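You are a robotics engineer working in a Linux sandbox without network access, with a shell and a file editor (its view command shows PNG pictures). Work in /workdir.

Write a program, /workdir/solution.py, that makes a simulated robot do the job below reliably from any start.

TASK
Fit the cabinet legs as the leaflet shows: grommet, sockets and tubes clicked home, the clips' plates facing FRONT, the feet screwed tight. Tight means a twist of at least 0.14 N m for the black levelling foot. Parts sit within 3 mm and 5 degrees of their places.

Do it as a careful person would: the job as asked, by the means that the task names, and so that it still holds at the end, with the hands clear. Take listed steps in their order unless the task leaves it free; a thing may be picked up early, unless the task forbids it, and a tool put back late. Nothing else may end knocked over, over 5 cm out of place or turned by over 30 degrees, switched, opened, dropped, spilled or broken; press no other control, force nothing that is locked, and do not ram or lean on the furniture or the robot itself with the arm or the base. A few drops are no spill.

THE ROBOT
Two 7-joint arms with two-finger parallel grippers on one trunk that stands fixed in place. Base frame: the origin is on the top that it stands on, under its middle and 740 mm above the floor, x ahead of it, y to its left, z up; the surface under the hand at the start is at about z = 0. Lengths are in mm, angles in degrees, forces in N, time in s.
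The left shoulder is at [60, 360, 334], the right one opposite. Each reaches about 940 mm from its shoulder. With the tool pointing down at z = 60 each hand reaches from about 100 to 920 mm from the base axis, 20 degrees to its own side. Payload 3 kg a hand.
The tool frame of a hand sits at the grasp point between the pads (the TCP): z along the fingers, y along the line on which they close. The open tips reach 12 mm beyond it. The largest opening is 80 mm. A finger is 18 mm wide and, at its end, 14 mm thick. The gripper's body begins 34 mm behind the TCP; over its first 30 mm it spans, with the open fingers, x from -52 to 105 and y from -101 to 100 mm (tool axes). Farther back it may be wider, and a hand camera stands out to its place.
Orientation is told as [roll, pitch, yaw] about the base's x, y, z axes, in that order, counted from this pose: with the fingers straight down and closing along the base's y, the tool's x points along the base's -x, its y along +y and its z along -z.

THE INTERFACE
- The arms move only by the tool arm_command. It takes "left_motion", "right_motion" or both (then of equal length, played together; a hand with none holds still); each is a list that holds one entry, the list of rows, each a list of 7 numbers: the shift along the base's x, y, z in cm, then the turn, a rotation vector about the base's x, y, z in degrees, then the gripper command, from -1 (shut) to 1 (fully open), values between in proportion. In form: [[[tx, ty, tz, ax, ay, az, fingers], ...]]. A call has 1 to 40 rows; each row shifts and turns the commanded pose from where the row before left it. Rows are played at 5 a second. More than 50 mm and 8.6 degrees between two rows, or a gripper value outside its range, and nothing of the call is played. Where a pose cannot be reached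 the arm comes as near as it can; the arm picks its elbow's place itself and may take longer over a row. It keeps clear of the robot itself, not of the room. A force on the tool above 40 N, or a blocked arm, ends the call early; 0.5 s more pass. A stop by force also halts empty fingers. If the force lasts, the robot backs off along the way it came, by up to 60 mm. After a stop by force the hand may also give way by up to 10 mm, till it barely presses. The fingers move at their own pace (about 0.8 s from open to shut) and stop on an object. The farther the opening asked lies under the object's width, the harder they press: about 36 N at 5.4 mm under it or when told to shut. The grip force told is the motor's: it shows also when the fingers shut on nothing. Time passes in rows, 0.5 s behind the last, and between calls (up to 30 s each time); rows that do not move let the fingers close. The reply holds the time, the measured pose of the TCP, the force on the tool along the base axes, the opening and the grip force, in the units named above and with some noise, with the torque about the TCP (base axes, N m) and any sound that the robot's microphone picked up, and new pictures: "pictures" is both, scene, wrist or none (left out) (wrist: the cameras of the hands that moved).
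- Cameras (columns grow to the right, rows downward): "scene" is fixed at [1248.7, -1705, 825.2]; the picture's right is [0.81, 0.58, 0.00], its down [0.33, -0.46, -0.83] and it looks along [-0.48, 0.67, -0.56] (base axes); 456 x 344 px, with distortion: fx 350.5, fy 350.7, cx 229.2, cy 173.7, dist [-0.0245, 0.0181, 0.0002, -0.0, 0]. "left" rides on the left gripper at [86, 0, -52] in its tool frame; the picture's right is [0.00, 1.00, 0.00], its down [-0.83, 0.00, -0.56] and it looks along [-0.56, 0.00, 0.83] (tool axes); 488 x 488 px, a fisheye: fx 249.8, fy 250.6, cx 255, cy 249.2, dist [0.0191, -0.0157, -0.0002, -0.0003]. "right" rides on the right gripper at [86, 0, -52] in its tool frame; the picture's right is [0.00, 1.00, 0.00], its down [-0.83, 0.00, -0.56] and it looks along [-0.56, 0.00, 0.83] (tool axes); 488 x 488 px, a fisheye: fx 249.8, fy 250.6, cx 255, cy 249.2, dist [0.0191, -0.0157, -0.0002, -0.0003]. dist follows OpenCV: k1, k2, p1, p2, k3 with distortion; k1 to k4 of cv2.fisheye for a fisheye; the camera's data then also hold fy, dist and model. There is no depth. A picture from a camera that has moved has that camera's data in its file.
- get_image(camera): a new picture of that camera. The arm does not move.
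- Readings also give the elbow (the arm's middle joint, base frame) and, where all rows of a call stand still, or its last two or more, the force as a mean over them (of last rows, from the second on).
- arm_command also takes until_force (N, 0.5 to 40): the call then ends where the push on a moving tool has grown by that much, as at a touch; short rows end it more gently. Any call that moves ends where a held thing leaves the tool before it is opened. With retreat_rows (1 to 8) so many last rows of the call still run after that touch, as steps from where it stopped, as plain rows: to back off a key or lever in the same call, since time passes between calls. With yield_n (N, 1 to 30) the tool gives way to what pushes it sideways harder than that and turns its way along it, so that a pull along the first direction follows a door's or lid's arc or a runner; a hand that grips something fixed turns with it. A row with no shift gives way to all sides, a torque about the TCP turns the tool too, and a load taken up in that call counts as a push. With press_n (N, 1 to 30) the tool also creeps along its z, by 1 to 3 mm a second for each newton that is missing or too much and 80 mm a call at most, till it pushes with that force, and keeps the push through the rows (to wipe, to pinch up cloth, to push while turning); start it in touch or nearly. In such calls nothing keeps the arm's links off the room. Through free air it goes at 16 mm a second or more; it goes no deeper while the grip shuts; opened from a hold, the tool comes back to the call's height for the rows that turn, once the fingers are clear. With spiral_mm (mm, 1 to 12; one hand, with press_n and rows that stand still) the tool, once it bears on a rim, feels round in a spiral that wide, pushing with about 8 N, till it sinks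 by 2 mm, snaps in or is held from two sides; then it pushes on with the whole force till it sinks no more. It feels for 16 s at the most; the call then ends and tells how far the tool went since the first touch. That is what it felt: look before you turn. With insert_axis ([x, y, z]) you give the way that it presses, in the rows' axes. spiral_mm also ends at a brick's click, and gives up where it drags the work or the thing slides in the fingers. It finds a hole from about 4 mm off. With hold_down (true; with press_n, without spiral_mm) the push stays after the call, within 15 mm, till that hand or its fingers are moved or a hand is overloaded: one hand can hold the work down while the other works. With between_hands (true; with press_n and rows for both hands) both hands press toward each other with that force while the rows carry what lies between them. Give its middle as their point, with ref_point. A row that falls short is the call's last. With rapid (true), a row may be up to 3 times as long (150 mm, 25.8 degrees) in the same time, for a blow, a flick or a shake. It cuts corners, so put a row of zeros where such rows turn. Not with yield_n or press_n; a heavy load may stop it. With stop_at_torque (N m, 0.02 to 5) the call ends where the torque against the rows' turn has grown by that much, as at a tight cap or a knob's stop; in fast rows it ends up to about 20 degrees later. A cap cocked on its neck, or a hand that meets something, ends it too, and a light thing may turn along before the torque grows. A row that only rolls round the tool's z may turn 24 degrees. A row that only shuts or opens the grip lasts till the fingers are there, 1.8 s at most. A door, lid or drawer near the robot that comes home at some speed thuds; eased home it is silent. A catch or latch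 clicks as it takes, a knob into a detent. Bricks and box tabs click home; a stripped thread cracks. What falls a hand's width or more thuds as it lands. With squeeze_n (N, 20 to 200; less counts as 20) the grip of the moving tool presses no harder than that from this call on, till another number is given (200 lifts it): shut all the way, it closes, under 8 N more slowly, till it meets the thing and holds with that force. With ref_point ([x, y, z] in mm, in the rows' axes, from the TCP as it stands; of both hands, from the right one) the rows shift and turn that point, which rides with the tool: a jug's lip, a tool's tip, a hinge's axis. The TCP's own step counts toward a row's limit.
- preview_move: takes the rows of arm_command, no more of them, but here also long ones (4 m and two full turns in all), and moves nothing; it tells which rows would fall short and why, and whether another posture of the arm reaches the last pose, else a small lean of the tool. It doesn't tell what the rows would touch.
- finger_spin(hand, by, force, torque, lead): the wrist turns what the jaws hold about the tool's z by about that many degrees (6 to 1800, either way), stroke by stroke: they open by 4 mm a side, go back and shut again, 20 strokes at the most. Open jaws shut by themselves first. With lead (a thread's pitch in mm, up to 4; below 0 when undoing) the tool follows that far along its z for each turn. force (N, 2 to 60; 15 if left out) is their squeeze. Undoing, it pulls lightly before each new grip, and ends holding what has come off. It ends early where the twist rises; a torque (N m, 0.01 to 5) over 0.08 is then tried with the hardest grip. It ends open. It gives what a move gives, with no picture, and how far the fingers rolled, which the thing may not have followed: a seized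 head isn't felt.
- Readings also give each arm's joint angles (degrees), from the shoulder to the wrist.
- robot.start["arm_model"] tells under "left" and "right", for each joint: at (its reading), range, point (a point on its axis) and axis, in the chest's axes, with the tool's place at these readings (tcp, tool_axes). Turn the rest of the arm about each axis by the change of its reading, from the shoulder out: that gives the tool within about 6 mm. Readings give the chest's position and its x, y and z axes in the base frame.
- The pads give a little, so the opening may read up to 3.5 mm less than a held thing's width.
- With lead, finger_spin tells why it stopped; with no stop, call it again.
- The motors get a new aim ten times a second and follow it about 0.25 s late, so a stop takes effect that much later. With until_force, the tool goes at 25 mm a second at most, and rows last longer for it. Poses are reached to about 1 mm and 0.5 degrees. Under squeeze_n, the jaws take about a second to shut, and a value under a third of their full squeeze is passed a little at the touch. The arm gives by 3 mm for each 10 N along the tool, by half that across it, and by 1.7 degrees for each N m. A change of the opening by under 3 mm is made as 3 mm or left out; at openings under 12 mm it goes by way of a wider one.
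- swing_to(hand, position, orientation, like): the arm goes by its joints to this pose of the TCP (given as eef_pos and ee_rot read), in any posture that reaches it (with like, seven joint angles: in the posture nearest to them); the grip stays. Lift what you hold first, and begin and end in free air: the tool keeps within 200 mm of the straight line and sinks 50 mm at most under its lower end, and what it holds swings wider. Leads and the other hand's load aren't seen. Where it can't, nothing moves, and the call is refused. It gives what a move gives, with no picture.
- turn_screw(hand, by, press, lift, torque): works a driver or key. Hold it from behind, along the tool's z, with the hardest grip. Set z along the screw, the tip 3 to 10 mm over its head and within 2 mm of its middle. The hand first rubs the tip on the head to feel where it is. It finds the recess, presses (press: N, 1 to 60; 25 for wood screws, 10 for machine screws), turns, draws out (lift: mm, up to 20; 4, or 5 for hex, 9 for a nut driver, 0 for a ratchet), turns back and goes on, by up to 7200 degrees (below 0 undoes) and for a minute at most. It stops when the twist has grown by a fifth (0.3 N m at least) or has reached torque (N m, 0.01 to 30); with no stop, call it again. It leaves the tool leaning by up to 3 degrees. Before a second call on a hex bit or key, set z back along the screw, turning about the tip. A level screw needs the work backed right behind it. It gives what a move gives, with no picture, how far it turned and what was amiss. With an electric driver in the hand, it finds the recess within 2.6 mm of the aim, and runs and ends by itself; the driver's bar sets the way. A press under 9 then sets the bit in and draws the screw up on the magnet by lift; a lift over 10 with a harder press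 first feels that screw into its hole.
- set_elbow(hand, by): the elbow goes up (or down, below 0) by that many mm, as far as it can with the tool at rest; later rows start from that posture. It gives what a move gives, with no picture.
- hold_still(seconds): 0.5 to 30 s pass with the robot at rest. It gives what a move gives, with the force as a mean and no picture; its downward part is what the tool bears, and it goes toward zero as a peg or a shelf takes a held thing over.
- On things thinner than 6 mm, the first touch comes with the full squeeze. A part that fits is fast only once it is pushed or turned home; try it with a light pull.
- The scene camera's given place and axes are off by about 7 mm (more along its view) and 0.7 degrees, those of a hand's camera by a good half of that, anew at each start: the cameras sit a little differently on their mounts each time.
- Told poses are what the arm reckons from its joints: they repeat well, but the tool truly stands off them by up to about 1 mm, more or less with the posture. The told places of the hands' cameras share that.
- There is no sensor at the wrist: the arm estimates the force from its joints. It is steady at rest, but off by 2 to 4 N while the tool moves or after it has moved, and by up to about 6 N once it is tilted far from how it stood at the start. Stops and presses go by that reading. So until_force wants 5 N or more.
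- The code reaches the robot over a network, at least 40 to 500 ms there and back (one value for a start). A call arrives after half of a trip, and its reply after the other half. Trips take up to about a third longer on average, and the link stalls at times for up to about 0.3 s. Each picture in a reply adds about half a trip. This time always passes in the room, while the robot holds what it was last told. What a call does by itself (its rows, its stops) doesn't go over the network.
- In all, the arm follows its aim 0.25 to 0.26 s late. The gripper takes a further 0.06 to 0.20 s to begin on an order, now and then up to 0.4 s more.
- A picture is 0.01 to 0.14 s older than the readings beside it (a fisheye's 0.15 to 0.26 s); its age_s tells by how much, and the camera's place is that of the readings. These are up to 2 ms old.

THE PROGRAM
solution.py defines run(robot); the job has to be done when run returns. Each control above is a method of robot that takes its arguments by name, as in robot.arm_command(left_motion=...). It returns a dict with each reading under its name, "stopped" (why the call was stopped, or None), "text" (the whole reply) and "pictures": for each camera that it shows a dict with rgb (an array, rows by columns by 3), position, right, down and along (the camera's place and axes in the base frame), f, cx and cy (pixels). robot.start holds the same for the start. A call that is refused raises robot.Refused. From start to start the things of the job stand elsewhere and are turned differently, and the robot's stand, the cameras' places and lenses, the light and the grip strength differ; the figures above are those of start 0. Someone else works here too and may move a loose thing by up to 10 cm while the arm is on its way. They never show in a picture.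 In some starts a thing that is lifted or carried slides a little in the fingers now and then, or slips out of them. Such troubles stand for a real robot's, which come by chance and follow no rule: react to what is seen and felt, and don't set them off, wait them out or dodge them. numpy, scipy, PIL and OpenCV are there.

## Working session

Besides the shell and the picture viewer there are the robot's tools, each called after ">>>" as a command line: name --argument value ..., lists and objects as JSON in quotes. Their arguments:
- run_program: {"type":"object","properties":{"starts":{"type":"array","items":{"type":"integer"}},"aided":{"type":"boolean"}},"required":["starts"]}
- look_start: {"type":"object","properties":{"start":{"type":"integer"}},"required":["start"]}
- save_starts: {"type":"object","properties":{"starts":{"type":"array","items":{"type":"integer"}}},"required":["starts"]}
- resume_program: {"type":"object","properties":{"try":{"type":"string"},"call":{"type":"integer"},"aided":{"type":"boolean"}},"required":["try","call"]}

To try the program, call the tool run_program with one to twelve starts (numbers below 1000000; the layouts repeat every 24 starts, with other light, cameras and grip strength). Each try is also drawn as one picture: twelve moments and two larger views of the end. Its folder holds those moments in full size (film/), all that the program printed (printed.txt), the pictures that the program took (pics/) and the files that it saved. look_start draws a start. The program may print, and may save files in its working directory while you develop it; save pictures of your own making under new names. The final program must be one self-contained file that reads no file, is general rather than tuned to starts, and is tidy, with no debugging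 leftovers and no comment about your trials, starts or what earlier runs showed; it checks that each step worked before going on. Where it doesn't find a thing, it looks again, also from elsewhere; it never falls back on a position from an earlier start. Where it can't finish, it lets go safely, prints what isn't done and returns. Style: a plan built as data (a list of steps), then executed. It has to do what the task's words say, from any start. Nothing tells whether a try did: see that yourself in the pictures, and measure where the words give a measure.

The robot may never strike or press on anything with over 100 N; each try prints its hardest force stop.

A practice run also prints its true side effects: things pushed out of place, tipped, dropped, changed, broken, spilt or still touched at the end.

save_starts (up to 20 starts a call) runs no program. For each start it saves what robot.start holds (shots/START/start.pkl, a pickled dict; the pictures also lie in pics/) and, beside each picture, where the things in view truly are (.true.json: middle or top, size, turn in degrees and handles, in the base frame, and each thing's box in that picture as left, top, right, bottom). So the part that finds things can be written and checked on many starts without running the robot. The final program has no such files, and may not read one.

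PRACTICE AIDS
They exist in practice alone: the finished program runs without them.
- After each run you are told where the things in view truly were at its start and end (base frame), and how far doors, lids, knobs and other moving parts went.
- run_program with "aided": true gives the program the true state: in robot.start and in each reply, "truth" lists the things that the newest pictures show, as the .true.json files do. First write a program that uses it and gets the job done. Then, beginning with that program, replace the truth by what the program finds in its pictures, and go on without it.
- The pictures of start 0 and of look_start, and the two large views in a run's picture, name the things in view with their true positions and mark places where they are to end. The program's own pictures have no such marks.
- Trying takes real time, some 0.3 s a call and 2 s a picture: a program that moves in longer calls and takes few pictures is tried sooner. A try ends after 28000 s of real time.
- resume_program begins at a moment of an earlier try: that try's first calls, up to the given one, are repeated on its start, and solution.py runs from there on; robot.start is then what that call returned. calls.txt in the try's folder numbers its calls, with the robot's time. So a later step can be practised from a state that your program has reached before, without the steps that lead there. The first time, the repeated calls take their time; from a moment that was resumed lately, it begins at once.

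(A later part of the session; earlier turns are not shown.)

```bash
cd /workdir && ls && wc -l src/*.py harness.py && cat build.sh && cat src/a_head.py src/b_shapes.py
```

```text
__pycache__
build.sh
cam.py
dev.py
harness.py
lay.py
lg.sh
log.sh
mkstate.py
mont.py
off.py
pics
resume.json
runs
shots
sol.py
solution.py
src
src_015
start0
t_cal.py
t_col.py
t_d2.py
t_d3.py
t_dims.py
t_hold.py
t_plan.py
t_prof.py
t_prof2.py
t_search.py
truth.py
v
   14 src/a_head.py
  229 src/b_shapes.py
  146 src/c_view.py
  217 src/d_bench.py
  217 src/e_arm.py
  161 src/f_scene.py
  544 src/g_job.py
    6 src/z_dev.py
   98 harness.py
 1632 total
#!/bin/bash
cd /workdir; cat src/[a-y]_*.py > sol.py
if [ "$1" = dev ]; then cat sol.py src/z_dev.py > solution.py; fi
if [ "$1" = final ]; then cp sol.py solution.py; fi
python3 -c "import sol"
"""Fits the cabinet legs as the leaflet shows: grommet, sockets, tubes, clips, feet.

Lengths are in mm, angles in degrees. A pose is a 4 x 4 matrix in the base frame. A part's own
frame has its origin in the middle of its lower end and z up its axis, as it stands when fitted.
"""
import contextlib
import itertools
from dataclasses import dataclass

import cv2
import numpy as np
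from scipy.optimize import least_squares
from scipy.spatial.transform import Rotation


# ---------------------------------------------------------------------------- poses

UP = np.array([0.0, 0.0, 1.0])
FINGERS_DOWN = np.diag([-1.0, 1.0, -1.0])


def pose(position=(0, 0, 0), rotation=np.eye(3)):
    matrix = np.eye(4)
    matrix[:3, :3], matrix[:3, 3] = rotation, position
    return matrix


def turn(yaw=0.0, pitch=0.0, roll=0.0):
    return Rotation.from_euler("xyz", [roll, pitch, yaw], degrees=True).as_matrix()


def apply(frame, points):
    return np.asarray(points, float) @ frame[:3, :3].T + frame[:3, 3]


def inverse(frame):
    return pose(-frame[:3, :3].T @ frame[:3, 3], frame[:3, :3].T)


def shifted(frame, offset):
    return pose(frame[:3, 3] + offset, frame[:3, :3])


def unit(vectors):
    return vectors / (np.linalg.norm(vectors, axis=-1, keepdims=True) + 1e-12)


def wrap(angle):
    return (angle + 180) % 360 - 180


def bearing(vector):
    return np.degrees(np.arctan2(vector[1], vector[0]))


def tilt_of(frame):
    return np.degrees(np.arccos(np.clip(frame[2, 2], -1, 1)))


def apart(a, b):
    """The level distance between two points."""
    return np.hypot(a[0] - b[0], a[1] - b[1])


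def square_grid(reach, step):
    ticks = np.arange(-(reach // step), reach // step + 1) * step
    return np.array([(x, y, 0.0) for x in ticks for y in ticks])


def box_depth(points, low, high):
    """How deep the points lie in a box; below zero, how far outside it."""
    x, y, z = (np.minimum(points[..., k] - low[k], high[k] - points[..., k]) for k in range(3))
    return np.minimum(np.minimum(x, y), z)


def box_edges(low, high, spacing):
    """Points along the twelve edges of a box, and the edges' directions."""
    points, directions = [], []
    for axis in range(3):
        count = max(1, int((high[axis] - low[axis]) / spacing))
        spans = [(low[k], high[k]) for k in range(3)]
        spans[axis] = low[axis] + (np.arange(count) + 0.5) / count * (high[axis] - low[axis])
        points += list(itertools.product(*spans))
        directions += [np.eye(3)[axis]] * 4 * count
    return np.array(points, float), np.array(directions)


# ---------------------------------------------------------------------------- the parts

class Shape:
    """A turned part, given by its (radius, height) profile, perhaps with boxes joined on.

    A third entry in a profile corner marks a rim that shows in pictures: 0 for any contrast,
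    1 where the picture is lighter outside the rim, -1 where it is darker there.
    """

    MARGIN, CELL = 60.0, 0.25
    SIGHT_STEPS = np.cumsum(np.linspace(0.8, 5.0, 34))

    def __init__(self, name, profile, usual_tilts=(0,), fallen_tilts=(), pale=False, boxes=()):
        self.name, self.pale, self.boxes = name, pale, boxes
        self.usual_tilts, self.fallen_tilts = usual_tilts, fallen_tilts
        self.profile = np.array([corner[:2] for corner in profile], float)
        self.radius, self.height = self.profile.max(0)
        self.middle = np.array([0, 0, self.height / 2])
        self.depths = self._depth_table()
        self.rims = self._rims([corner for corner in profile if len(corner) == 3])
        self.skin = self._skin()
        self.reach = np.linalg.norm(self.skin - self.middle, axis=1).max()

    def _depth_table(self):
        size = ((self.profile.max(0) + 2 * self.MARGIN) / self.CELL).astype(int)
        solid = np.zeros(size[::-1], np.uint8)
        for mirror in (1, -1):
            corners = (self.profile * (mirror, 1) + self.MARGIN) / self.CELL
            cv2.fillPoly(solid, [np.round(corners).astype(np.int32)], 1)
        inside, outside = (cv2.distanceTransform(m, cv2.DIST_L2, 5) for m in (solid, 1 - solid))
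        return (inside - outside - solid) * self.CELL

    def _rims(self, corners):
        points, directions, signs = [], [], []
        for radius, height, sign in corners:
            angles = np.linspace(0, 2 * np.pi, max(20, int(2 * radius)), endpoint=False)
            cos, sin, zero = np.cos(angles), np.sin(angles), 0 * angles
            points.append(np.stack([radius * cos, radius * sin, zero + height], 1))
            directions.append(np.stack([-sin, cos, zero], 1))
            signs.append(zero + sign)
        for low, high in self.boxes:
            on_edges, along_edges = box_edges(low, high, 2.5)
            points.append(on_edges)
            directions.append(along_edges)
            signs.append(np.zeros(len(on_edges)))
        return tuple(np.concatenate(column) for column in (points, directions, signs))

    def _skin(self):
        """Points all over the outer surface."""
        points = [box_edges(low, high, 4.0)[0] for low, high in self.boxes]
        angles = np.linspace(0, 2 * np.pi, 16, endpoint=False)
        for first, second in zip(self.profile, self.profile[1:]):
            if second[1] >= first[1]:
                count = 1 + int(np.linalg.norm(second - first) / 10)
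                for radius, height in np.linspace(second, first, count, endpoint=False):
                    points.append(np.stack([radius * np.cos(angles), radius * np.sin(angles),
                                            np.full(16, height)], 1))
        return np.concatenate(points)

    def depth(self, points):
        """How deep points of the part's frame lie in it; below zero, how far outside."""
        rows, columns = self.depths.shape
        column = (np.hypot(points[..., 0], points[..., 1]) + self.MARGIN) / self.CELL
        row = (points[..., 2] + self.MARGIN) / self.CELL
        depth = self.depths[np.clip(row + 0.5, 0, rows - 1).astype(int),
                            np.clip(column + 0.5, 0, columns - 1).astype(int)]
        for low, high in self.boxes:
            depth = np.maximum(depth, box_depth(points, low, high))
        return depth

    def edges(self, eye):
        """The edges that show from an eye in the part's frame: points, directions, signs."""
        points, directions, signs = ([column] for column in self.rims)
        off_axis, towards = np.hypot(eye[0], eye[1]) + 1e-9, np.arctan2(eye[1], eye[0])
        for first, second in zip(self.profile, self.profile[1:]):
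            spread, rise = second - first
            if rise < 6:
                continue
            cosine = (first[0] + spread / rise * (eye[2] - first[1])) / off_axis
            if abs(cosine) < 0.97:
                line = np.linspace(first, second, int(rise / 2.5) + 2)[1:-1]
                for angle in (towards + np.arccos(cosine), towards - np.arccos(cosine)):
                    plane = np.array([[np.cos(angle), np.sin(angle), 0], UP])
                    points.append(line @ plane)
                    directions.append(np.tile(unit((second - first) @ plane), (len(line), 1)))
                    signs.append(np.zeros(len(line)))
        points, directions, signs = (np.concatenate(c) for c in (points, directions, signs))
        sights = points[:, None] + unit(eye - points)[:, None] * self.SIGHT_STEPS[:, None]
        shown = self.depth(sights).max(1) < 0.2
        return points[shown], directions[shown], signs[shown]


def hole_shape(radius):
    return Shape("hole", [(radius, -1), (radius + 1, -1), (radius + 1, 0), (radius, 0, 1)])


GROMMET = Shape("grommet", [(18.5, 0), (21.5, 0, 0), (21.5, 12), (28, 12, 0), (28, 15, 0), (22.5, 15),
                            (22.5, 26, 0), (17.5, 26, 1), (17.5, 14), (18.5, 1.5, 1)],
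                fallen_tilts=(25, 62, 118, 155, 180), pale=True)
SOCKET = Shape("socket", [(0, 0), (7, 0), (7, 9.5), (30.9, 9.5, 0), (30.9, 12), (22.5, 14), (22.5, 38, 0),
                          (19.6, 38), (18.2, 36.4, 1), (18.2, 13), (0, 13)],
               fallen_tilts=(21, 40, 95, 109, 160, 180))
TUBE = Shape("tube", [(0, 0), (16.8, 0), (17.8, 1.3, 0), (17.8, 88, 0), (13.6, 88), (12.3, 86.5, 1),
                      (12.2, 60), (0, 60)],
             usual_tilts=(0, 90), fallen_tilts=(15, 75, 105, 180))
CLIP = Shape("clip", [(19.6, 0), (22.7, 0, 0), (22.7, 16, 0), (19.6, 16), (18.4, 14.6, 1), (18.4, 1.4, 1)],
             pale=True, boxes=[((20, -8, 0), (32, 8, 16)), ((31, -20.5, 0), (35, 20.5, 16))])
FOOT = Shape("foot", [(0, 0), (11, 0.3, 0), (11, 18), (26.7, 27.6, 0), (26.4, 41.6, 0), (21, 42, -1), (0, 42)],
             usual_tilts=(0, 63), fallen_tilts=(20, 78, 90, 160, 180))
PEG_HOLE, WASTE_HOLE = hole_shape(7.5), hole_shape(21.5)


@dataclass(frozen=True)
class Fit:
    """How a part is handled and where it goes."""
    base: Shape | None      # the part that it goes into or onto; None for a hole
    entry: float            # the height of its lower end over the panel as it meets that
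    seat: float             # the same when it is home
    grips: tuple            # (height on the part, width) of the grip as it stands, then of others
    releases: tuple         # the tilts in which it may be set down


FITS = {
    GROMMET: Fit(None, 0, -12, ((29, 45), (13.5, 56)), (0, 80)),
    SOCKET: Fit(None, 0, -9.6, ((32, 45), (11, 62)), (0, 21, 109)),
    TUBE: Fit(SOCKET, 28.4, 4, ((78, 36), *((height, 36) for height in (72, 64, 54, 44, 32, 18))), (0, 90)),
    CLIP: Fit(TUBE, 92, 28.4, ((20, 45),), (0,)),
    FOOT: Fit(TUBE, 92, 72, ((35, 54),), (0, 62, 85)),
}
THREAD_PITCH, THREAD_TURN, TIGHT = 3.0, 3 * 360.0, 0.14


@dataclass(eq=False)
class Thing:
    shape: Shape
    pose: np.ndarray
    support: float = 1.0

    @property
    def middle(self):
        return apply(self.pose, self.shape.middle)

    @property
    def skin(self):
        return apply(self.pose, self.shape.skin)

    def depth(self, points):
        return self.shape.depth(apply(inverse(self.pose), points))

    def hides(self, points, eye):
        """Which of the points lie behind this thing, seen from the eye."""
        rays = unit(eye - points)
        nearest = ((self.middle - points) * rays).sum(1)
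        steps = np.maximum(nearest[:, None] + np.linspace(-1, 1, 31) * self.shape.reach, 3.0)
        return self.depth(points[:, None] + rays[:, None] * steps[..., None]).max(1) > -0.5
```

```bash
cd /workdir && cat src/c_view.py src/d_bench.py
```

```text
# ---------------------------------------------------------------------------- pictures

def finger_boxes(gap):
    """The fingers, as boxes in the tool's frame: the tips, and the wider links behind them."""
    boxes = []
    for half_width, near, far, back, front in ((9, 0, 14, -10, 12), (11, 2, 28, -34, -8)):
        near, far = gap / 2 + near, gap / 2 + far
        boxes += [((-half_width, near, back), (half_width, far, front)),
                  ((-half_width, -far, back), (half_width, -near, front))]
    return boxes


class View:
    """A picture from a hand's fisheye camera, with where the camera and the tool were."""

    def __init__(self, picture, tool, gap, mount=np.eye(4)):
        self.tool, self.rgb = tool, picture["rgb"].astype(np.float32)
        axes = np.stack([picture[key] for key in ("right", "down", "along")], 1)
        self.told = pose(picture["position"], Rotation.from_matrix(axes).as_matrix())
        self.centre = np.array([picture["cx"], picture["cy"]])
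        self.focal = np.array([picture["f"], picture["fy"]])
        self.bend = np.concatenate([[1.0], picture["dist"]])
        self.correct(mount)
        self.clear = self._clear_of_hand(gap)
        self.tone = cv2.GaussianBlur(np.log(self.rgb + 30), (0, 0), 0.7)
        across, down = (cv2.Sobel(self.tone, -1, *d, scale=1 / 8) for d in ((1, 0), (0, 1)))
        tensor = np.stack([(a * b).mean(2) for a, b in
                           ((across, across), (across, down), (down, down))], 2)
        self.grain = max(0.006, 1.5 * np.sqrt(np.median((tensor[..., 0] + tensor[..., 2])[self.clear])))
        tensor /= (tensor[..., 0] + tensor[..., 2] + (2 * self.grain) ** 2)[..., None]
        self.grain_field = cv2.GaussianBlur(
            np.dstack([tensor[..., 0] - tensor[..., 2], 2 * tensor[..., 1]]), (0, 0), 1.0)

    def correct(self, mount):
        """Takes the camera to sit off its told place by this much."""
        self.camera = self.told @ mount
        self.eye, self.into_camera = self.camera[:3, 3], inverse(self.camera)

    def project(self, points):
        local = apply(self.into_camera, points)
        aside = np.hypot(local[..., 0], local[..., 1]) + 1e-9
        angle = np.arctan2(aside, local[..., 2])
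        bent = angle * np.polyval(self.bend[::-1], np.minimum(angle, 1.3) ** 2)
        return self.centre + self.focal * local[..., :2] * (bent / aside)[..., None]

    def _clear_of_hand(self, gap):
        clear = np.zeros(self.rgb.shape[:2], np.uint8)
        cv2.circle(clear, tuple(int(c) for c in self.centre), int(self.focal[0]), 1, -1)
        for low, high in finger_boxes(gap):
            corners = self.project(apply(self.tool, box_edges(low, high, 2.0)[0]))
            cv2.fillConvexPoly(clear, cv2.convexHull(corners.astype(np.int32)), 0)
        brow = self.project(apply(self.tool, [(0, y, -33) for y in range(-120, 121, 10)]))
        below = [brow[-1] + (0, 500), brow[0] + (0, 500)]
        cv2.fillPoly(clear, [np.vstack([brow, below]).astype(np.int32)], 0)
        clear = cv2.erode(clear, np.ones((7, 7), np.uint8), borderType=cv2.BORDER_CONSTANT, borderValue=0)
        return clear.astype(bool)

    @staticmethod
    def at(image, pixels):
        """The nearest pixels of an image."""
        return image[np.clip(pixels[..., 1] + 0.5, 0, image.shape[0] - 1).astype(int),
                     np.clip(pixels[..., 0] + 0.5, 0, image.shape[1] - 1).astype(int)]

    def edges(self, thing, others=()):
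        """The edges of a thing that should show: points, their normals in the picture, signs."""
        points, directions, signs = thing.shape.edges(apply(inverse(thing.pose), self.eye))
        points, directions = apply(thing.pose, points), directions @ thing.pose[:3, :3].T
        pixels = self.project(points)
        along = self.project(points + directions) - pixels
        normals = unit(along[:, ::-1] * (1, -1))
        outward = self.project(points + np.cross(directions, thing.pose[:3, 2])) - pixels
        signs = signs * np.sign((outward * normals).sum(1))
        shown = self.at(self.clear, pixels)
        for other in others:
            if other is not thing and shown.any():
                shown[shown] = ~other.hides(points[shown], self.eye)
        return points[shown], normals[shown], signs[shown]

    def agreement(self, points, normals, offsets):
        """For each offset of an outline, the sum of how well the picture's edges follow it."""
        pixels = self.project(points + offsets[:, None])
        doubled = np.stack([normals[:, 0] ** 2 - normals[:, 1] ** 2, 2 * normals.prod(1)], 1)
        seen = self.at(self.clear, pixels)
        return ((self.at(self.grain_field, pixels) * doubled).sum(2) * seen).sum(1), seen.sum(1)

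    def find_edges(self, points, normals, signs, window):
        """The nearest edge along each normal: its pixel, and how sure it is (0 to 1)."""
        pixels = self.project(points)
        steps = np.arange(-window - 1, window + 1.01, 0.5)
        lines = pixels[:, None] + normals[:, None] * steps[:, None]
        aside = normals[:, None, ::-1] * (1, -1)
        tones = sum(cv2.remap(self.tone, (lines + k * aside).astype(np.float32), None, cv2.INTER_LINEAR)
                    for k in (-1.5, 0, 1.5)) / 3
        slopes = tones[:, 2:] - tones[:, :-2]
        strength = np.sqrt((slopes ** 2).mean(2)) * (slopes.sum(2) * signs[:, None] >= 0)
        before, here, after = strength[:, :-2], strength[:, 1:-1], strength[:, 2:]
        sure = here ** 2 / (here ** 2 + (1.5 * self.grain) ** 2) * ((here >= before) & (here > after))
        merit = sure * np.sqrt(here) * np.exp(-0.5 * (steps[2:-2] / (0.6 * window)) ** 2)
        best = np.arange(len(points)), merit.argmax(1)
        between = 0.25 * (before - after)[best] / np.minimum((before - 2 * here + after)[best], -1e-9)
        distance = steps[2:-2][best[1]] + np.clip(between, -0.25, 0.25)
        return pixels + normals * distance[:, None], sure[best]


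def refine(thing, views, freedom, others=(), axes=np.eye(3), windows=(4, 3, 2, 2, 1.5, 1.5)):
    """Moves a thing's model onto the edges in the views, and says how much of it they support.

    The freedom is how far it may be off: three shifts and three turns about the given axes.
    """
    freedom = np.asarray(freedom, float) * np.repeat([1, np.pi / 180], 3)
    current, moved = Thing(thing.shape, thing.pose), np.zeros(6)
    others = [other for other in others if other is not thing]
    for window in windows:
        normal_matrix, pull, agreed, total = np.eye(6), -moved, np.zeros((2, 2)), 2 * np.eye(2)
        for view in views:
            points, normals, signs = view.edges(current, others)
            if len(points) == 0:
                continue
            found, sure = view.find_edges(points, normals, signs, window)
            pixels = view.project(points)
            misses = ((found - pixels) * normals).sum(1)
            slopes = np.stack([((view.project(points + 0.1 * axis) - pixels) * normals).sum(1) * 10
                               for axis in np.eye(3)], 1)
            jacobian = np.hstack([slopes @ axes, np.cross(points - current.middle, slopes) @ axes]) * freedom
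            weights = sure / (1 + (misses / (0.4 * window)) ** 2)
            normal_matrix += jacobian.T @ (jacobian * weights[:, None])
            pull = pull + jacobian.T @ (weights * misses)
            facing = unit(slopes)[:, :2]
            agreed += facing.T @ (facing * (sure * np.exp(-0.5 * (misses / 0.9) ** 2))[:, None])
            total += facing.T @ facing
        weakest, strongest = np.sort(np.linalg.eigvals(np.linalg.solve(total, agreed)).real)
        step = np.linalg.solve(normal_matrix, pull)
        moved, step, support = moved + step, step * freedom, 0.75 * weakest + 0.25 * strongest
        rotation = Rotation.from_rotvec(axes @ step[3:]).as_matrix() @ current.pose[:3, :3]
        origin = current.middle + axes @ step[:3] - rotation @ thing.shape.middle
        current = Thing(thing.shape, pose(origin, rotation), support)
    return current


def best_offset(thing, views, offsets, others=()):
    """The thing, shifted by that one of the offsets at which the edges follow it best."""
    sums = [view.agreement(*view.edges(thing, others)[:2], offsets) for view in views]
    scores = sum(agreed for agreed, _ in sums) / (sum(count for _, count in sums) + 10)
    return Thing(thing.shape, shifted(thing.pose, offsets[scores.argmax()]), scores.max())


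# ---------------------------------------------------------------------------- the bench

PANEL_TOP, BOARD_TOP = 27.0, 9.0
SEEN = 0.36
BENCH_FRONT = 234.0
PANEL_HALF = np.array([135.0, 232.0])
BOARD_LOW, BOARD_HIGH = np.array([-155.0, -450.0]), np.array([225.0, 450.0])
HOLES = {"middle": (-60, 0), "right rear": (-82, -180), "right front": (82, -180),
         "left front": (82, 180), "left rear": (-82, 180)}


def hole_at(panel, place):
    return Thing(WASTE_HOLE if place == "middle" else PEG_HOLE, panel @ pose((*HOLES[place], 0)))


def seated(panel, shape, place):
    """A part as it is when it is home."""
    return Thing(shape, hole_at(panel, place).pose @ pose(FITS[shape].seat * UP))


def ground(panel, points):
    """The height of the panel, the job board or the bench under each point."""
    local = apply(inverse(panel), points)[..., :2]
    on_board = ((local > BOARD_LOW) & (local < BOARD_HIGH)).all(-1)
    return np.where((np.abs(local) < PANEL_HALF).all(-1), PANEL_TOP, on_board * BOARD_TOP)


def find_panel(view):
    """The panel's pose (x to its front) by its pattern of holes, or None."""
    cell, ticks = 2.0, np.arange(-600, 600, 2.0)
    origin = np.array([view.eye[0], view.eye[1], PANEL_TOP])
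    pixels = view.project(origin + np.stack(np.meshgrid(ticks, ticks, [0.0], indexing="ij"), -1)[:, :, 0])
    light = view.at(view.tone.mean(2), pixels) * view.at(view.clear, pixels)

    def dark_spots(shape):
        inner = shape.profile[0, 0] / cell
        ring = np.zeros((2 * int(inner + 9) + 1,) * 2, np.uint8)
        cv2.circle(ring, (len(ring) // 2,) * 2, int(inner + 7), 1, 2)
        spots = np.clip(cv2.erode(light, ring) - cv2.GaussianBlur(light, (0, 0), inner / 2), 0, 0.4)
        return cv2.GaussianBlur(cv2.dilate(spots, np.ones((5, 5))), (0, 0), 1.5) / 0.4

    small, large = dark_spots(PEG_HOLE), dark_spots(WASTE_HOLE)
    cells = np.argwhere(large > 0.5)
    best_score, best = 0.7, None
    for yaw in np.arange(-180, 180, 1.0) if len(cells) else ():
        spans = [turn(yaw)[:2, :2] @ np.subtract(spot, HOLES["middle"]) / cell
                 for place, spot in HOLES.items() if place != "middle"]
        scores = (large[tuple(cells.T)] + sum(View.at(small, (cells + s)[:, ::-1]) for s in spans)) / 5
        if scores.max() > best_score:
            waste = pose(origin + (*ticks[cells[scores.argmax()]], 0), turn(yaw))
            best_score, best = scores.max(), waste @ inverse(pose((*HOLES["middle"], 0)))
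    return best


def calibrate(views, panel):
    """How the camera sits off its told place, and the panel's pose, from views of the holes.

    Also gives the root mean square of what stays unexplained, in pixels.
    """
    def unpack(values):
        mount = pose(values[:3], Rotation.from_rotvec(values[3:6], degrees=True).as_matrix())
        return mount, panel @ pose((*values[6:8], 0), turn(values[8]))

    def misses(values):
        mount, placed = unpack(values)
        for view in views:
            view.correct(mount)
        return np.concatenate([view.project(hole_at(placed, place).pose[:3, 3]) - pixel
                               for view, place, pixel in sightings] + [values * prior])

    values, prior = np.zeros(9), np.repeat([0.3 / 4, 0.3 / 0.5, 0.01], 3)
    for reach in (14, 4):
        mount, placed = unpack(values)
        sightings = []
        for view, place in itertools.product(views, HOLES):
            view.correct(mount)
            hole = hole_at(placed, place)
            outline = view.project(hole.skin)
            if view.at(view.clear, outline).all() and unit(view.eye - hole.middle)[2] > 0.55:
                hole = refine(best_offset(hole, [view], square_grid(reach, 1.0)), [view], (3, 3, 0, 0, 0, 0))
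                if hole.support > SEEN:
                    sightings.append((view, place, view.project(hole.pose[:3, 3])))
        if len(sightings) < 8:
            return np.eye(4), panel, np.inf
        values = least_squares(misses, values, loss="soft_l1", f_scale=0.4).x
    return *unpack(values), np.sqrt(np.mean(misses(values)[:-9] ** 2))


def panel_colour(view, panel):
    return np.median(view.at(view.rgb, view.project(apply(panel, square_grid(40, 4)))), 0)


def likeness(view, white, pale):
    """For each pixel, how much its colour is that of a white part, or of a dark one (0 to 1)."""
    red, green, blue = np.moveaxis(cv2.GaussianBlur(view.rgb, (0, 0), 1.3) / white, 2, 0)
    light = (red + green + blue) / 3
    greenness = (green - (red + blue) / 2) / (light + 0.05)
    warmth = (red - blue) / (2 * light + 0.1)
    mat = view.clear & (greenness > 0.07) & (warmth < -0.04)
    light = light / (np.median(light[mat]) if mat.sum() > 2000 else 0.6)
    grey = np.clip((0.075 - greenness) / 0.04, 0, 1) * np.clip((0.11 - warmth) / 0.05, 0, 1)
    return grey * np.clip((light - 0.7) / 0.3 if pale else (1.5 - light) / 0.3, 0, 1)


def rested(thing, panel):
    """The thing, set exactly level and on the ground if it nearly is."""
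    tilt = tilt_of(thing.pose)
    level = 90 * round(tilt / 90)
    if abs(tilt - level) > 9 or level not in thing.shape.usual_tilts + thing.shape.fallen_tilts:
        return thing
    heading = thing.pose[:3, 2] if level == 90 else thing.pose[:3, 0] * np.sign(thing.pose[2, 2])
    rotation = turn(bearing(heading), level)
    levelled = Thing(thing.shape, pose(thing.middle - rotation @ thing.shape.middle, rotation), thing.support)
    drops = levelled.skin[:, 2].min() - np.array([0, BOARD_TOP, PANEL_TOP])
    drop = drops[np.abs(drops).argmin()]
    if abs(drop) < 4:
        levelled.pose = shifted(levelled.pose, -drop * UP)
    return levelled


def overlap(first, second):
    """Whether two things would have to lie in one another."""
    if np.linalg.norm(first.middle - second.middle) < 24:
        return True
    return any(np.mean(a.depth(b.skin) > 1.5) > 0.04 for a, b in ((first, second), (second, first)))


def candidates(shape, tilts, views, white, panel, centre, reach):
    """Rough poses of a shape, resting near the centre, that suit the colours and edges seen."""
    cell, border = 4.0, 14
    count = int(reach / cell) + border
    ticks = np.arange(-count, count + 1) * cell
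    voxels = np.stack(np.meshgrid(ticks + centre[0], ticks + centre[1], np.arange(31) * cell, indexing="ij"), -1)
    alike, seen = 0.0, 0.0
    for view in views:
        pixels = view.project(voxels)
        clear = view.at(view.clear, pixels)
        alike, seen = alike + view.at(likeness(view, white, shape.pale), pixels) * clear, seen + clear
    alike = alike / np.maximum(seen, min(2, len(views)))
    heights = ground(panel, voxels[:, :, 0])
    near = cv2.dilate(alike[:, :, 2:].max(2).astype(np.float32), np.ones((9, 9))) > 0.7
    near &= apply(inverse(panel), voxels[:, :, 0])[..., 0] < BENCH_FRONT
    spots = np.argwhere(near[border:-border, border:-border]) + border
    core = shape.middle + (shape.skin - shape.middle) * 0.87
    core = core[np.linspace(0, len(core) - 1, 29).astype(int)]
    found = []
    for tilt in tilts:
        for yaw in range(0, 360, 12) if tilt % 180 or shape.boxes else (0,):
            rotation = turn(yaw, tilt)
            skin, inner = ((points - shape.middle) @ rotation.T for points in (shape.skin, core))
            low = skin[np.argsort(skin[:, 2])[:60:2]]
            under = spots[:, None] + np.round(low[:, :2] / cell).astype(int)
            lift = (heights[under[..., 0], under[..., 1]] - low[:, 2]).max(1)
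            index = np.round(np.column_stack([spots, lift / cell])[:, None] + inner / cell).astype(int)
            filled = alike[index[..., 0], index[..., 1], np.clip(index[..., 2], 0, 30)].mean(1)
            keep = filled > (0.55 if shape.pale else 0.7)
            middles = voxels[spots[keep, 0], spots[keep, 1], 0] + lift[keep, None] * UP
            patches = np.floor(middles[:, :2] / 40)
            for patch in np.unique(patches, axis=0):
                within = middles[(patches == patch).all(1)]
                start = Thing(shape, pose(within.mean(0) - rotation @ shape.middle, rotation))
                found.append(best_offset(start, views, within - within.mean(0)))
    return sorted(found, key=lambda thing: -thing.support)


def open_end_evidence(tube, views, others):
    """Above zero if the views show the tube's bore at its model's open end, below if at the other."""
    angles = np.linspace(0, 2 * np.pi, 24, endpoint=False)
    circle = np.stack([np.cos(angles), np.sin(angles), 0 * angles], 1)
    evidence = 0.0
    for view, (height, sense) in itertools.product(views, ((TUBE.height, 1), (0, -1))):
        face = apply(tube.pose, np.vstack([7 * circle, 15.3 * circle]) + height * UP)
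        facing = sense * unit(view.eye - face.mean(0)) @ tube.pose[:3, 2]
        shown = view.at(view.clear, view.project(face))
        for other in others:
            if not overlap(other, tube):
                shown &= ~other.hides(face, view.eye)
        bore, wall = shown.reshape(2, -1)
        if facing > 0.35 and min(bore.mean(), wall.mean()) > 0.3:
            tones = view.at(view.tone, view.project(face)).mean(1).reshape(2, -1)
            darker = np.median(tones[1, wall]) - np.median(tones[0, bore])
            evidence += sense * facing * shown.mean() * np.clip(darker / 0.1 - 1, -1, 1)
    return evidence


def flipped(thing):
    """The thing, end over end about its middle."""
    return Thing(thing.shape, thing.pose @ pose(2 * thing.shape.middle, turn(roll=180)), thing.support)


def search(wanted, views, white, panel, centre, reach, known, earlier=(), fallen=False):
    """Loose parts near the centre, other than the known ones: of each shape as many as wanted."""
    fitted = [refine(best_offset(thing, views, square_grid(6, 1.5)), views, (4, 4, 3, 6, 6, 6)) for thing in earlier]
    for shape in (shape for shape, count in wanted.items() if count > 0):
        tried = []
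        tilts = shape.usual_tilts + (shape.fallen_tilts if fallen else ())
        for rough in candidates(shape, tilts, views, white, panel, centre, reach):
            if rough.support < 0.15 or len(tried) == 36:
                break
            if (sum(np.linalg.norm(rough.middle - other.middle) < 20 for other in tried) < 5
                    and not any(overlap(rough, thing) for thing in known)):
                tried.append(rough)
                fitted.append(refine(rough, views, (4, 4, 3, 6, 6, 6)))
    found = []
    while fitted:
        best = max(fitted, key=lambda thing: thing.support)
        fitted.remove(best)
        if best.support < 0.25:
            break
        best = rested(refine(best, views, (2, 2, 2, 3, 3, 3), known + found, windows=(2, 1.5)), panel)
        if (best.support > SEEN and not any(overlap(best, thing) for thing in known + found)
                and sum(thing.shape is best.shape for thing in found) < wanted[best.shape]):
            found.append(best)
    return [flipped(thing) if thing.shape is TUBE and open_end_evidence(thing, views, known + found) < 0
            else thing for thing in found]
```

```bash
cd /workdir && cat src/e_arm.py src/f_scene.py
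```

```text
# ---------------------------------------------------------------------------- the arms
# A stance of a hand is (x, y, z, yaw, pitch, roll); its yaw counts on past a half turn.

class Setback(Exception):
    """Something went wrong that another attempt may put right."""


class Lost(Setback):
    """A part is not where it was taken to be."""

    def __init__(self, message, shape, where):
        super().__init__(message)
        self.shape, self.where = shape, where


def stance_at(position, yaw=0.0, pitch=0.0, roll=0.0):
    return np.array([*position, yaw, pitch, roll], float)


def tool_pose(stance):
    return pose(stance[:3], turn(*stance[3:]) @ FINGERS_DOWN)


def stance_of(tool, near_yaw):
    roll, pitch, yaw = Rotation.from_matrix(tool[:3, :3] @ FINGERS_DOWN).as_euler("xyz", degrees=True)
    return stance_at(tool[:3, 3], near_yaw + wrap(yaw - near_yaw), pitch, roll)


def raised(stance, by):
    return stance + stance_at(by * UP)


BODY_BOXES = [((-52, -101, -64), (105, 101, -34)), ((-60, -105, -130), (115, 105, -64)),
              ((-70, -70, -280), (70, 70, -130))]
BODY_POINTS = np.vstack([box_edges(low, high, 12.0)[0] for low, high in BODY_BOXES[:2]])


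class Hand:
    """One arm with its gripper and its camera."""

    UPPER_ARM, FOREARM, WRIST_OFFSET, WRIST_TO_TCP = 326.6, 392.8, 88.0, 207.0

    def __init__(self, robot, side):
        self.robot, self.side, self.outward = robot, side, 1 if side == "left" else -1
        model = robot.start["arm_model"][side]
        self.shoulder = np.add(robot.start["chest position"], model["point"][0])
        self.roll_range = model["range"][6]
        self.mount, self.panel, self.white = np.eye(4), None, None
        self.fingers, self.held, self.held_gap, self.clicked = 1.0, None, 0.0, False
        self.note(robot.start)

    def note(self, reply):
        def reading(name):
            return reply[f"{self.side}_{name}"]

        roll, pitch, yaw = reading("ee_rot")
        position, self.joints = reading("eef_pos"), reading("joint angles")
        by_joints = bearing(position - self.shoulder) + self.outward * self.joints[6]
        self.stance = stance_at(position, by_joints + wrap(yaw - by_joints), pitch, roll)
        self.gap, self.twist = reading("finger_gap"), reading("moment")[2]
        self.stopped = reply["stopped"]
        self.clicked |= "snap" in reply["text"] or "click" in reply["text"]

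    @property
    def tool(self):
        return tool_pose(self.stance)

    def posture(self, stance):
        """Roughly the joint angles for a stance with the elbow up, and how far out the wrist is."""
        def corner(a, b, opposite):
            return np.degrees(np.arccos(np.clip((a * a + b * b - opposite ** 2) / (2 * a * b), -1, 1)))

        tool = tool_pose(stance)
        axis = tool[:3, 2]
        span = hub = tool[:3, 3] - self.WRIST_TO_TCP * axis - self.shoulder
        for _ in range(4):
            length, rise = np.linalg.norm(span), np.degrees(np.arcsin(unit(span)[2]))
            forearm, hinge, _ = turn(bearing(span), corner(length, self.FOREARM, self.UPPER_ARM) + 12.1 - rise).T
            offset = unit(forearm - axis * (forearm @ axis) + np.cross(axis, hinge))
            span = hub - self.WRIST_OFFSET * offset
        roughly = bearing(span) - stance[3]
        roll = roughly + wrap(bearing(offset @ tool[:3, :2] * (-1, 1)) - roughly)
        return [-self.outward * bearing(span), 75.4 - rise - corner(length, self.UPPER_ARM, self.FOREARM), 0.0,
                206.8 - corner(self.UPPER_ARM, self.FOREARM, length), 0.0,
                bearing((forearm @ axis, forearm @ offset)), -self.outward * roll], length

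    def strain(self, stance):
        """How awkward a stance is for the arm: near 0 if easy, infinite if out of its range."""
        joints, length = self.posture(stance)
        roll_room = min(joints[6] - self.roll_range[0], self.roll_range[1] - joints[6])
        if not 228 < length < 697 or roll_room < 20 or joints[5] < -15:
            return np.inf
        return max(0, length - 650, 270 - length) / 15 + max(0, 100 - roll_room) / 40 + max(0, 15 - joints[5]) / 8

    @property
    def twisted(self):
        """Whether the arm has wandered from its posture with the elbow up."""
        return abs(self.joints[2]) > 38 and np.abs(self.stance[4:]).max() < 25

    def straighten(self):
        """Takes the posture with the elbow up again. It needs free air all round."""
        joints = [float(angle) for angle in self.posture(self.stance)[0]]
        x, y, z, yaw, pitch, roll = map(float, self.stance)
        try:
            self.note(self.robot.swing_to(hand=self.side, position=[x, y, z],
                                          orientation=[roll, pitch, wrap(yaw)], like=joints))
        except self.robot.Refused:
            self.note(self.robot.set_elbow(hand=self.side, by=100))

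    def easy_yaw(self, point):
        """The yaw in the middle of the wrist's range, for a hand over the point."""
        return bearing(point - self.shoulder) + self.outward * np.mean(self.roll_range)

    def yaws(self, point):
        """Yaws all through the wrist's range, for a hand over the point."""
        return self.easy_yaw(point) + np.arange(-135, 136, 15)

    def nearest_yaw(self, point, yaw, further=0.0):
        """Of the yaws that a hand over the point can take, the nearest to one, or to further on from it."""
        easy = self.easy_yaw(point)
        return easy + np.clip(wrap(yaw - easy) + further, -130, 130)

    def equivalent(self, stance):
        """The same pose of the tool, with its yaw counted within the wrist's range."""
        return stance_of(tool_pose(stance), self.easy_yaw(stance[:3]))

    def play(self, steps, **options):
        """Plays rows given as a shift in mm and a rotation vector."""
        rows = [[*map(float, np.divide(step, (10, 10, 10, 1, 1, 1))), self.fingers] for step in steps]
        try:
            self.note(self.robot.arm_command(**{f"{self.side}_motion": [rows]}, **options))
        except self.robot.Refused as refusal:
            raise Setback(f"the {self.side} arm refused a move: {refusal}") from refusal
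        if self.held and self.gap < self.held_gap - 6:
            self.held, shape = None, self.held.shape
            raise Lost(f"a {shape.name} slipped out of the fingers", shape, self.stance[:3])

    def steps_to(self, stance, fractions):
        poses = [tool_pose(self.stance + (stance - self.stance) * f) for f in (0, *fractions)]
        return [[*(b - a)[:3, 3], *Rotation.from_matrix(b[:3, :3] @ a[:3, :3].T).as_rotvec(degrees=True)]
                for a, b in zip(poses, poses[1:])]

    def glide(self, stance, pace=32.0, **options):
        """Goes straight to a stance, easing in and out."""
        for _ in range(5):
            way = stance - self.stance
            count = int(np.ceil(max(np.linalg.norm(way[:3]) / pace, np.abs(way[3:]).sum() / 8, 0.1)))
            speeds = np.array([0.4] + [1.0] * count + [0.5, 0.2, 0.0])
            steps = self.steps_to(stance, np.cumsum(speeds) / speeds.sum())
            self.play(steps[:40], **options)
            if self.stopped:
                raise Setback(f"the {self.side} hand was stopped: {self.stopped}")
            miss = np.abs(stance - self.stance)
            if miss[:3].max() < 1.5 and miss[3:].max() < 1.0:
                return
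        raise Setback(f"the {self.side} hand does not get to where it should")

    def feel_down(self, stance, force=6.0):
        """Goes slowly to a stance; says whether a touch stopped it."""
        count = int(np.clip(np.linalg.norm((stance - self.stance)[:3]) / 4 + 1, 2, 39))
        self.play(self.steps_to(stance, [*np.arange(1, count + 1) / count, 1.0]), until_force=force)
        return bool(self.stopped)

    def roll(self, by, **options):
        """Turns about the tool's axis, anticlockwise as seen from above; gives how far it went."""
        count, before = int(abs(by) // 20) + 1, self.stance[3]
        self.play([(0, 0, 0, *(-self.tool[:3, 2] * by / count))] * count, **options)
        if self.stopped:
            raise Setback(f"the {self.side} hand was stopped: {self.stopped}")
        return self.stance[3] - before

    def stay(self, rows=2, **options):
        self.play(np.zeros((rows, 6)), **options)

    def open(self, gap):
        self.held, fingers = None, float(min(gap, 80) / 40 - 1)
        if fingers != self.fingers:
            self.fingers = fingers
            self.stay()

    def shut(self):
        self.fingers = -1.0
        self.stay(3)
        self.held_gap = self.gap

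    def ease(self):
        """Takes the push off after pressing."""
        self.play([(0, 0, 1.5, 0, 0, 0)] * 3, until_force=6)

    def look(self):
        picture = self.robot.get_image(camera=self.side)["pictures"][self.side]
        return View(picture, self.tool, self.gap, self.mount)

    def carried(self, stance=None):
        """The part in the hand, in the base frame."""
        return Thing(self.held.shape, tool_pose(self.stance if stance is None else stance) @ self.held.pose)


def lean_of(hold):
    """By how much a hand has to pitch for the part that it holds to stand upright."""
    return bearing((-hold[2, 2], hold[0, 2]))


def resting_stance(held, spot, yaw, tilt):
    """The stance in which a held part rests on a spot, at this tilt."""
    lean = lean_of(held.pose)
    stance = stance_at((0, 0, 0), yaw, lean - np.sign(lean) * tilt)
    placed = Thing(held.shape, tool_pose(stance) @ held.pose)
    return stance + stance_at(np.subtract(spot, (*placed.middle[:2], placed.skin[:, 2].min())))


def viewpoint(point, distance, yaw, pitch):
    """The stance that has the point well within the camera's view, above the fingers."""
    rotation = turn(yaw, pitch) @ FINGERS_DOWN
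    return stance_at(point - rotation @ (distance * np.array([-0.24, 0, 0.97]) + (86, 0, -52)), yaw, pitch)


# ---------------------------------------------------------------------------- what is where

STOCK = {GROMMET: 1, SOCKET: 4, TUBE: 4, CLIP: 2, FOOT: 4}
WORK_AREA = np.array([480.0, 0.0, PANEL_TOP])
AREAS = {"right": (40, -370, 0), "left": (40, 370, 0), "panel": (20, 0, 0)}


def fixtures():
    """Points on what stays put, in the panel's frame: its edges, its corner blocks, the leaflet."""
    half = np.array([*PANEL_HALF, 0])
    edges = box_edges(-half - (0, 0, 10), half, 6.0)[0]
    blocks = [box_edges(corner - (22, 22, 10), corner + (22, 22, 0), 6.0)[0]
              for corner in (half - (12, 12, 0)) * [(1, 1, 1), (1, -1, 1), (-1, 1, 1), (-1, -1, 1)]]
    leaflet = [(-245 - 0.58 * z, y, z - PANEL_TOP) for y in range(-280, 281, 20) for z in range(0, 281, 20)]
    return np.vstack([edges, *blocks, leaflet])


class Scene:
    """The panel and the parts as last seen, and the hands' ways among them."""

    FIXTURES = fixtures()

    def __init__(self, robot):
        self.hands = [Hand(robot, "right"), Hand(robot, "left")]
        self.panel = pose(WORK_AREA)
        self.loose, self.fitted = [], {}
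        self.busy = None

    @property
    def things(self):
        return self.loose + list(self.fitted.values())

    def missing(self):
        counted = self.things + [hand.held for hand in self.hands if hand.held]
        return {shape: count - sum(thing.shape is shape for thing in counted) for shape, count in STOCK.items()}

    def obstacles(self, but=None):
        return np.vstack([apply(self.panel, self.FIXTURES)] + [t.skin for t in self.things if t is not but])

    def room(self, stance, gap, obstacles, carried=None):
        """The least distance from the hand, and what it carries, to the obstacles."""
        tool = tool_pose(stance)
        near = obstacles[np.linalg.norm(obstacles - apply(tool, (0, 0, -100)), axis=1) < 250]
        local, body = apply(inverse(tool), near), apply(tool, BODY_POINTS)
        depths = [box_depth(local, low, high) for low, high in finger_boxes(gap) + BODY_BOXES]
        depths.append(ground(self.panel, body) - body[:, 2])
        if carried:
            depths.append(carried.depth(near))
        return -np.concatenate(depths).max()

    def column_room(self, stance, gap, obstacles):
        """The least room on the straight way down to a stance."""
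        return min(self.room(raised(stance, by), gap, obstacles) for by in (0, 25, 60, 110))

    def travel(self, hand, goal):
        """Takes a hand up as far as it takes to clear everything, across, and down to the goal."""
        self.take_turn(hand)
        self.untwist(hand)
        obstacles = self.obstacles()
        way = goal - hand.stance
        fractions = np.linspace(0, 1, 2 + int(max(np.linalg.norm(way[:3]) / 20, np.abs(way[3:]).max() / 10)))

        def clear(stance):
            carried = hand.held and hand.carried(stance)
            low = carried.skin[:, 2].min() if carried else stance[2] - 15
            return low > PANEL_TOP + 15 and self.room(stance, hand.gap, obstacles, carried) > 14

        for height in range(50, 400, 12):
            start, end = (raised(stance, max(0, height - stance[2])) for stance in (hand.stance, goal))
            if all(clear(start + (end - start) * fraction) for fraction in fractions):
                break
        if start[2] > hand.stance[2]:
            hand.glide(start, 20)
        hand.glide(end)
        if abs(hand.joints[2]) > 70:
            self.untwist(hand)
        if hand.stance[2] > goal[2] + 2:
            hand.glide(goal, 15)

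    def untwist(self, hand):
        if hand.twisted:
            hand.glide(raised(hand.stance, max(0, 220 + 70 * bool(hand.held) - hand.stance[2])), 25)
            hand.straighten()

    def take_turn(self, hand):
        """Gets the other hand out of this one's way."""
        if self.busy is not hand:
            for other in self.hands:
                if other is not hand:
                    self.park(other)
            self.busy = hand

    def park(self, hand):
        self.busy = hand
        rest = stance_at((400, hand.outward * 560, 320), hand.outward * 45)
        if np.abs(rest - hand.stance).max() > 10:
            self.travel(hand, rest)

    def views_from(self, hand, stances):
        """Pictures from those of the stances that the hand can take, each raised till it is clear."""
        views = []
        stances = sorted(stances, key=lambda stance: stance[3])
        if stances and abs(stances[0][3] - hand.stance[3]) > abs(stances[-1][3] - hand.stance[3]):
            stances.reverse()
        for stance in stances:
            while self.room(stance, 80, self.obstacles()) < 20:
                stance = raised(stance, 15)
            if hand.strain(stance) < np.inf:
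                self.travel(hand, stance)
                hand.open(80)
                views.append(hand.look())
        return views

    def views_around(self, hand, point, distance, twist=0):
        yaws = hand.easy_yaw(point) + np.array([-120, -40, 40, 120]) + twist
        return self.views_from(hand, [viewpoint(point, distance, yaw, -10) for yaw in yaws])

    def nearest_hand(self, point):
        return min(self.hands, key=lambda hand: apart(hand.shoulder, point))

    def locate_panel(self, hand):
        """Finds the panel with this hand's camera, and that camera's true seat by the panel's holes."""
        for aside, distance in ((0, 380), (-80, 420), (80, 420), (0, 470)):
            views = self.views_from(hand, [viewpoint(self.panel[:3, 3] + (0, aside, 0), distance, 0, 10)])
            panel = find_panel(views[0]) if views else None
            if panel is None:
                continue
            side = hand.outward
            views += self.views_from(hand, [
                viewpoint(apply(panel, (x, side * y, 0)), distance, side * yaw, pitch)
                for x, y, distance, yaw, pitch in ((0, 110, 190, -30, 0), (-60, 60, 150, 30, -10),
                                                   (0, 60, 230, 80, -15), (30, 140, 160, 120, 0),
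                                                   (-10, 40, 220, 165, 5))])
            mount, panel, unexplained = calibrate(views, panel)
            if unexplained < 0.7:
                hand.mount, hand.panel, self.panel = mount, panel, panel
                hand.white = panel_colour(views[0], panel)
                return
        raise Setback("the panel is not to be seen")

    def survey(self, centre, reach=220, distance=290, twist=0, fallen=False):
        """Looks at an area from four sides, and takes the loose parts there as they are now."""
        hand = self.nearest_hand(centre)
        views = self.views_around(hand, centre, distance, twist)
        if len(views) > 1:
            earlier = [thing for thing in self.loose if np.abs(thing.middle - centre)[:2].max() < reach - 15]
            self.loose = [thing for thing in self.loose if thing not in earlier]
            self.loose += search(self.missing(), views, hand.white, hand.panel, centre, reach,
                                 self.things, earlier, fallen)

    def seek(self, shape, near=None):
        """Looks for a missing part: round the given point first, then everywhere, ever more closely."""
        looks = [] if near is None else [((near[0], near[1], PANEL_TOP), 150, 240, 0)]
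        looks += [(apply(self.panel, area), 220, 290, 20) for area in AREAS.values()]
        looks += [(apply(self.panel, (x, y, 0)), 140, 220, -20)
                  for y in (400, -400, 130, -130, 600, -600) for x in (-90, 130)]
        for centre, reach, distance, twist in looks:
            if self.missing()[shape] > 0:
                self.survey(np.array(centre), reach, distance, twist, fallen=True)
```

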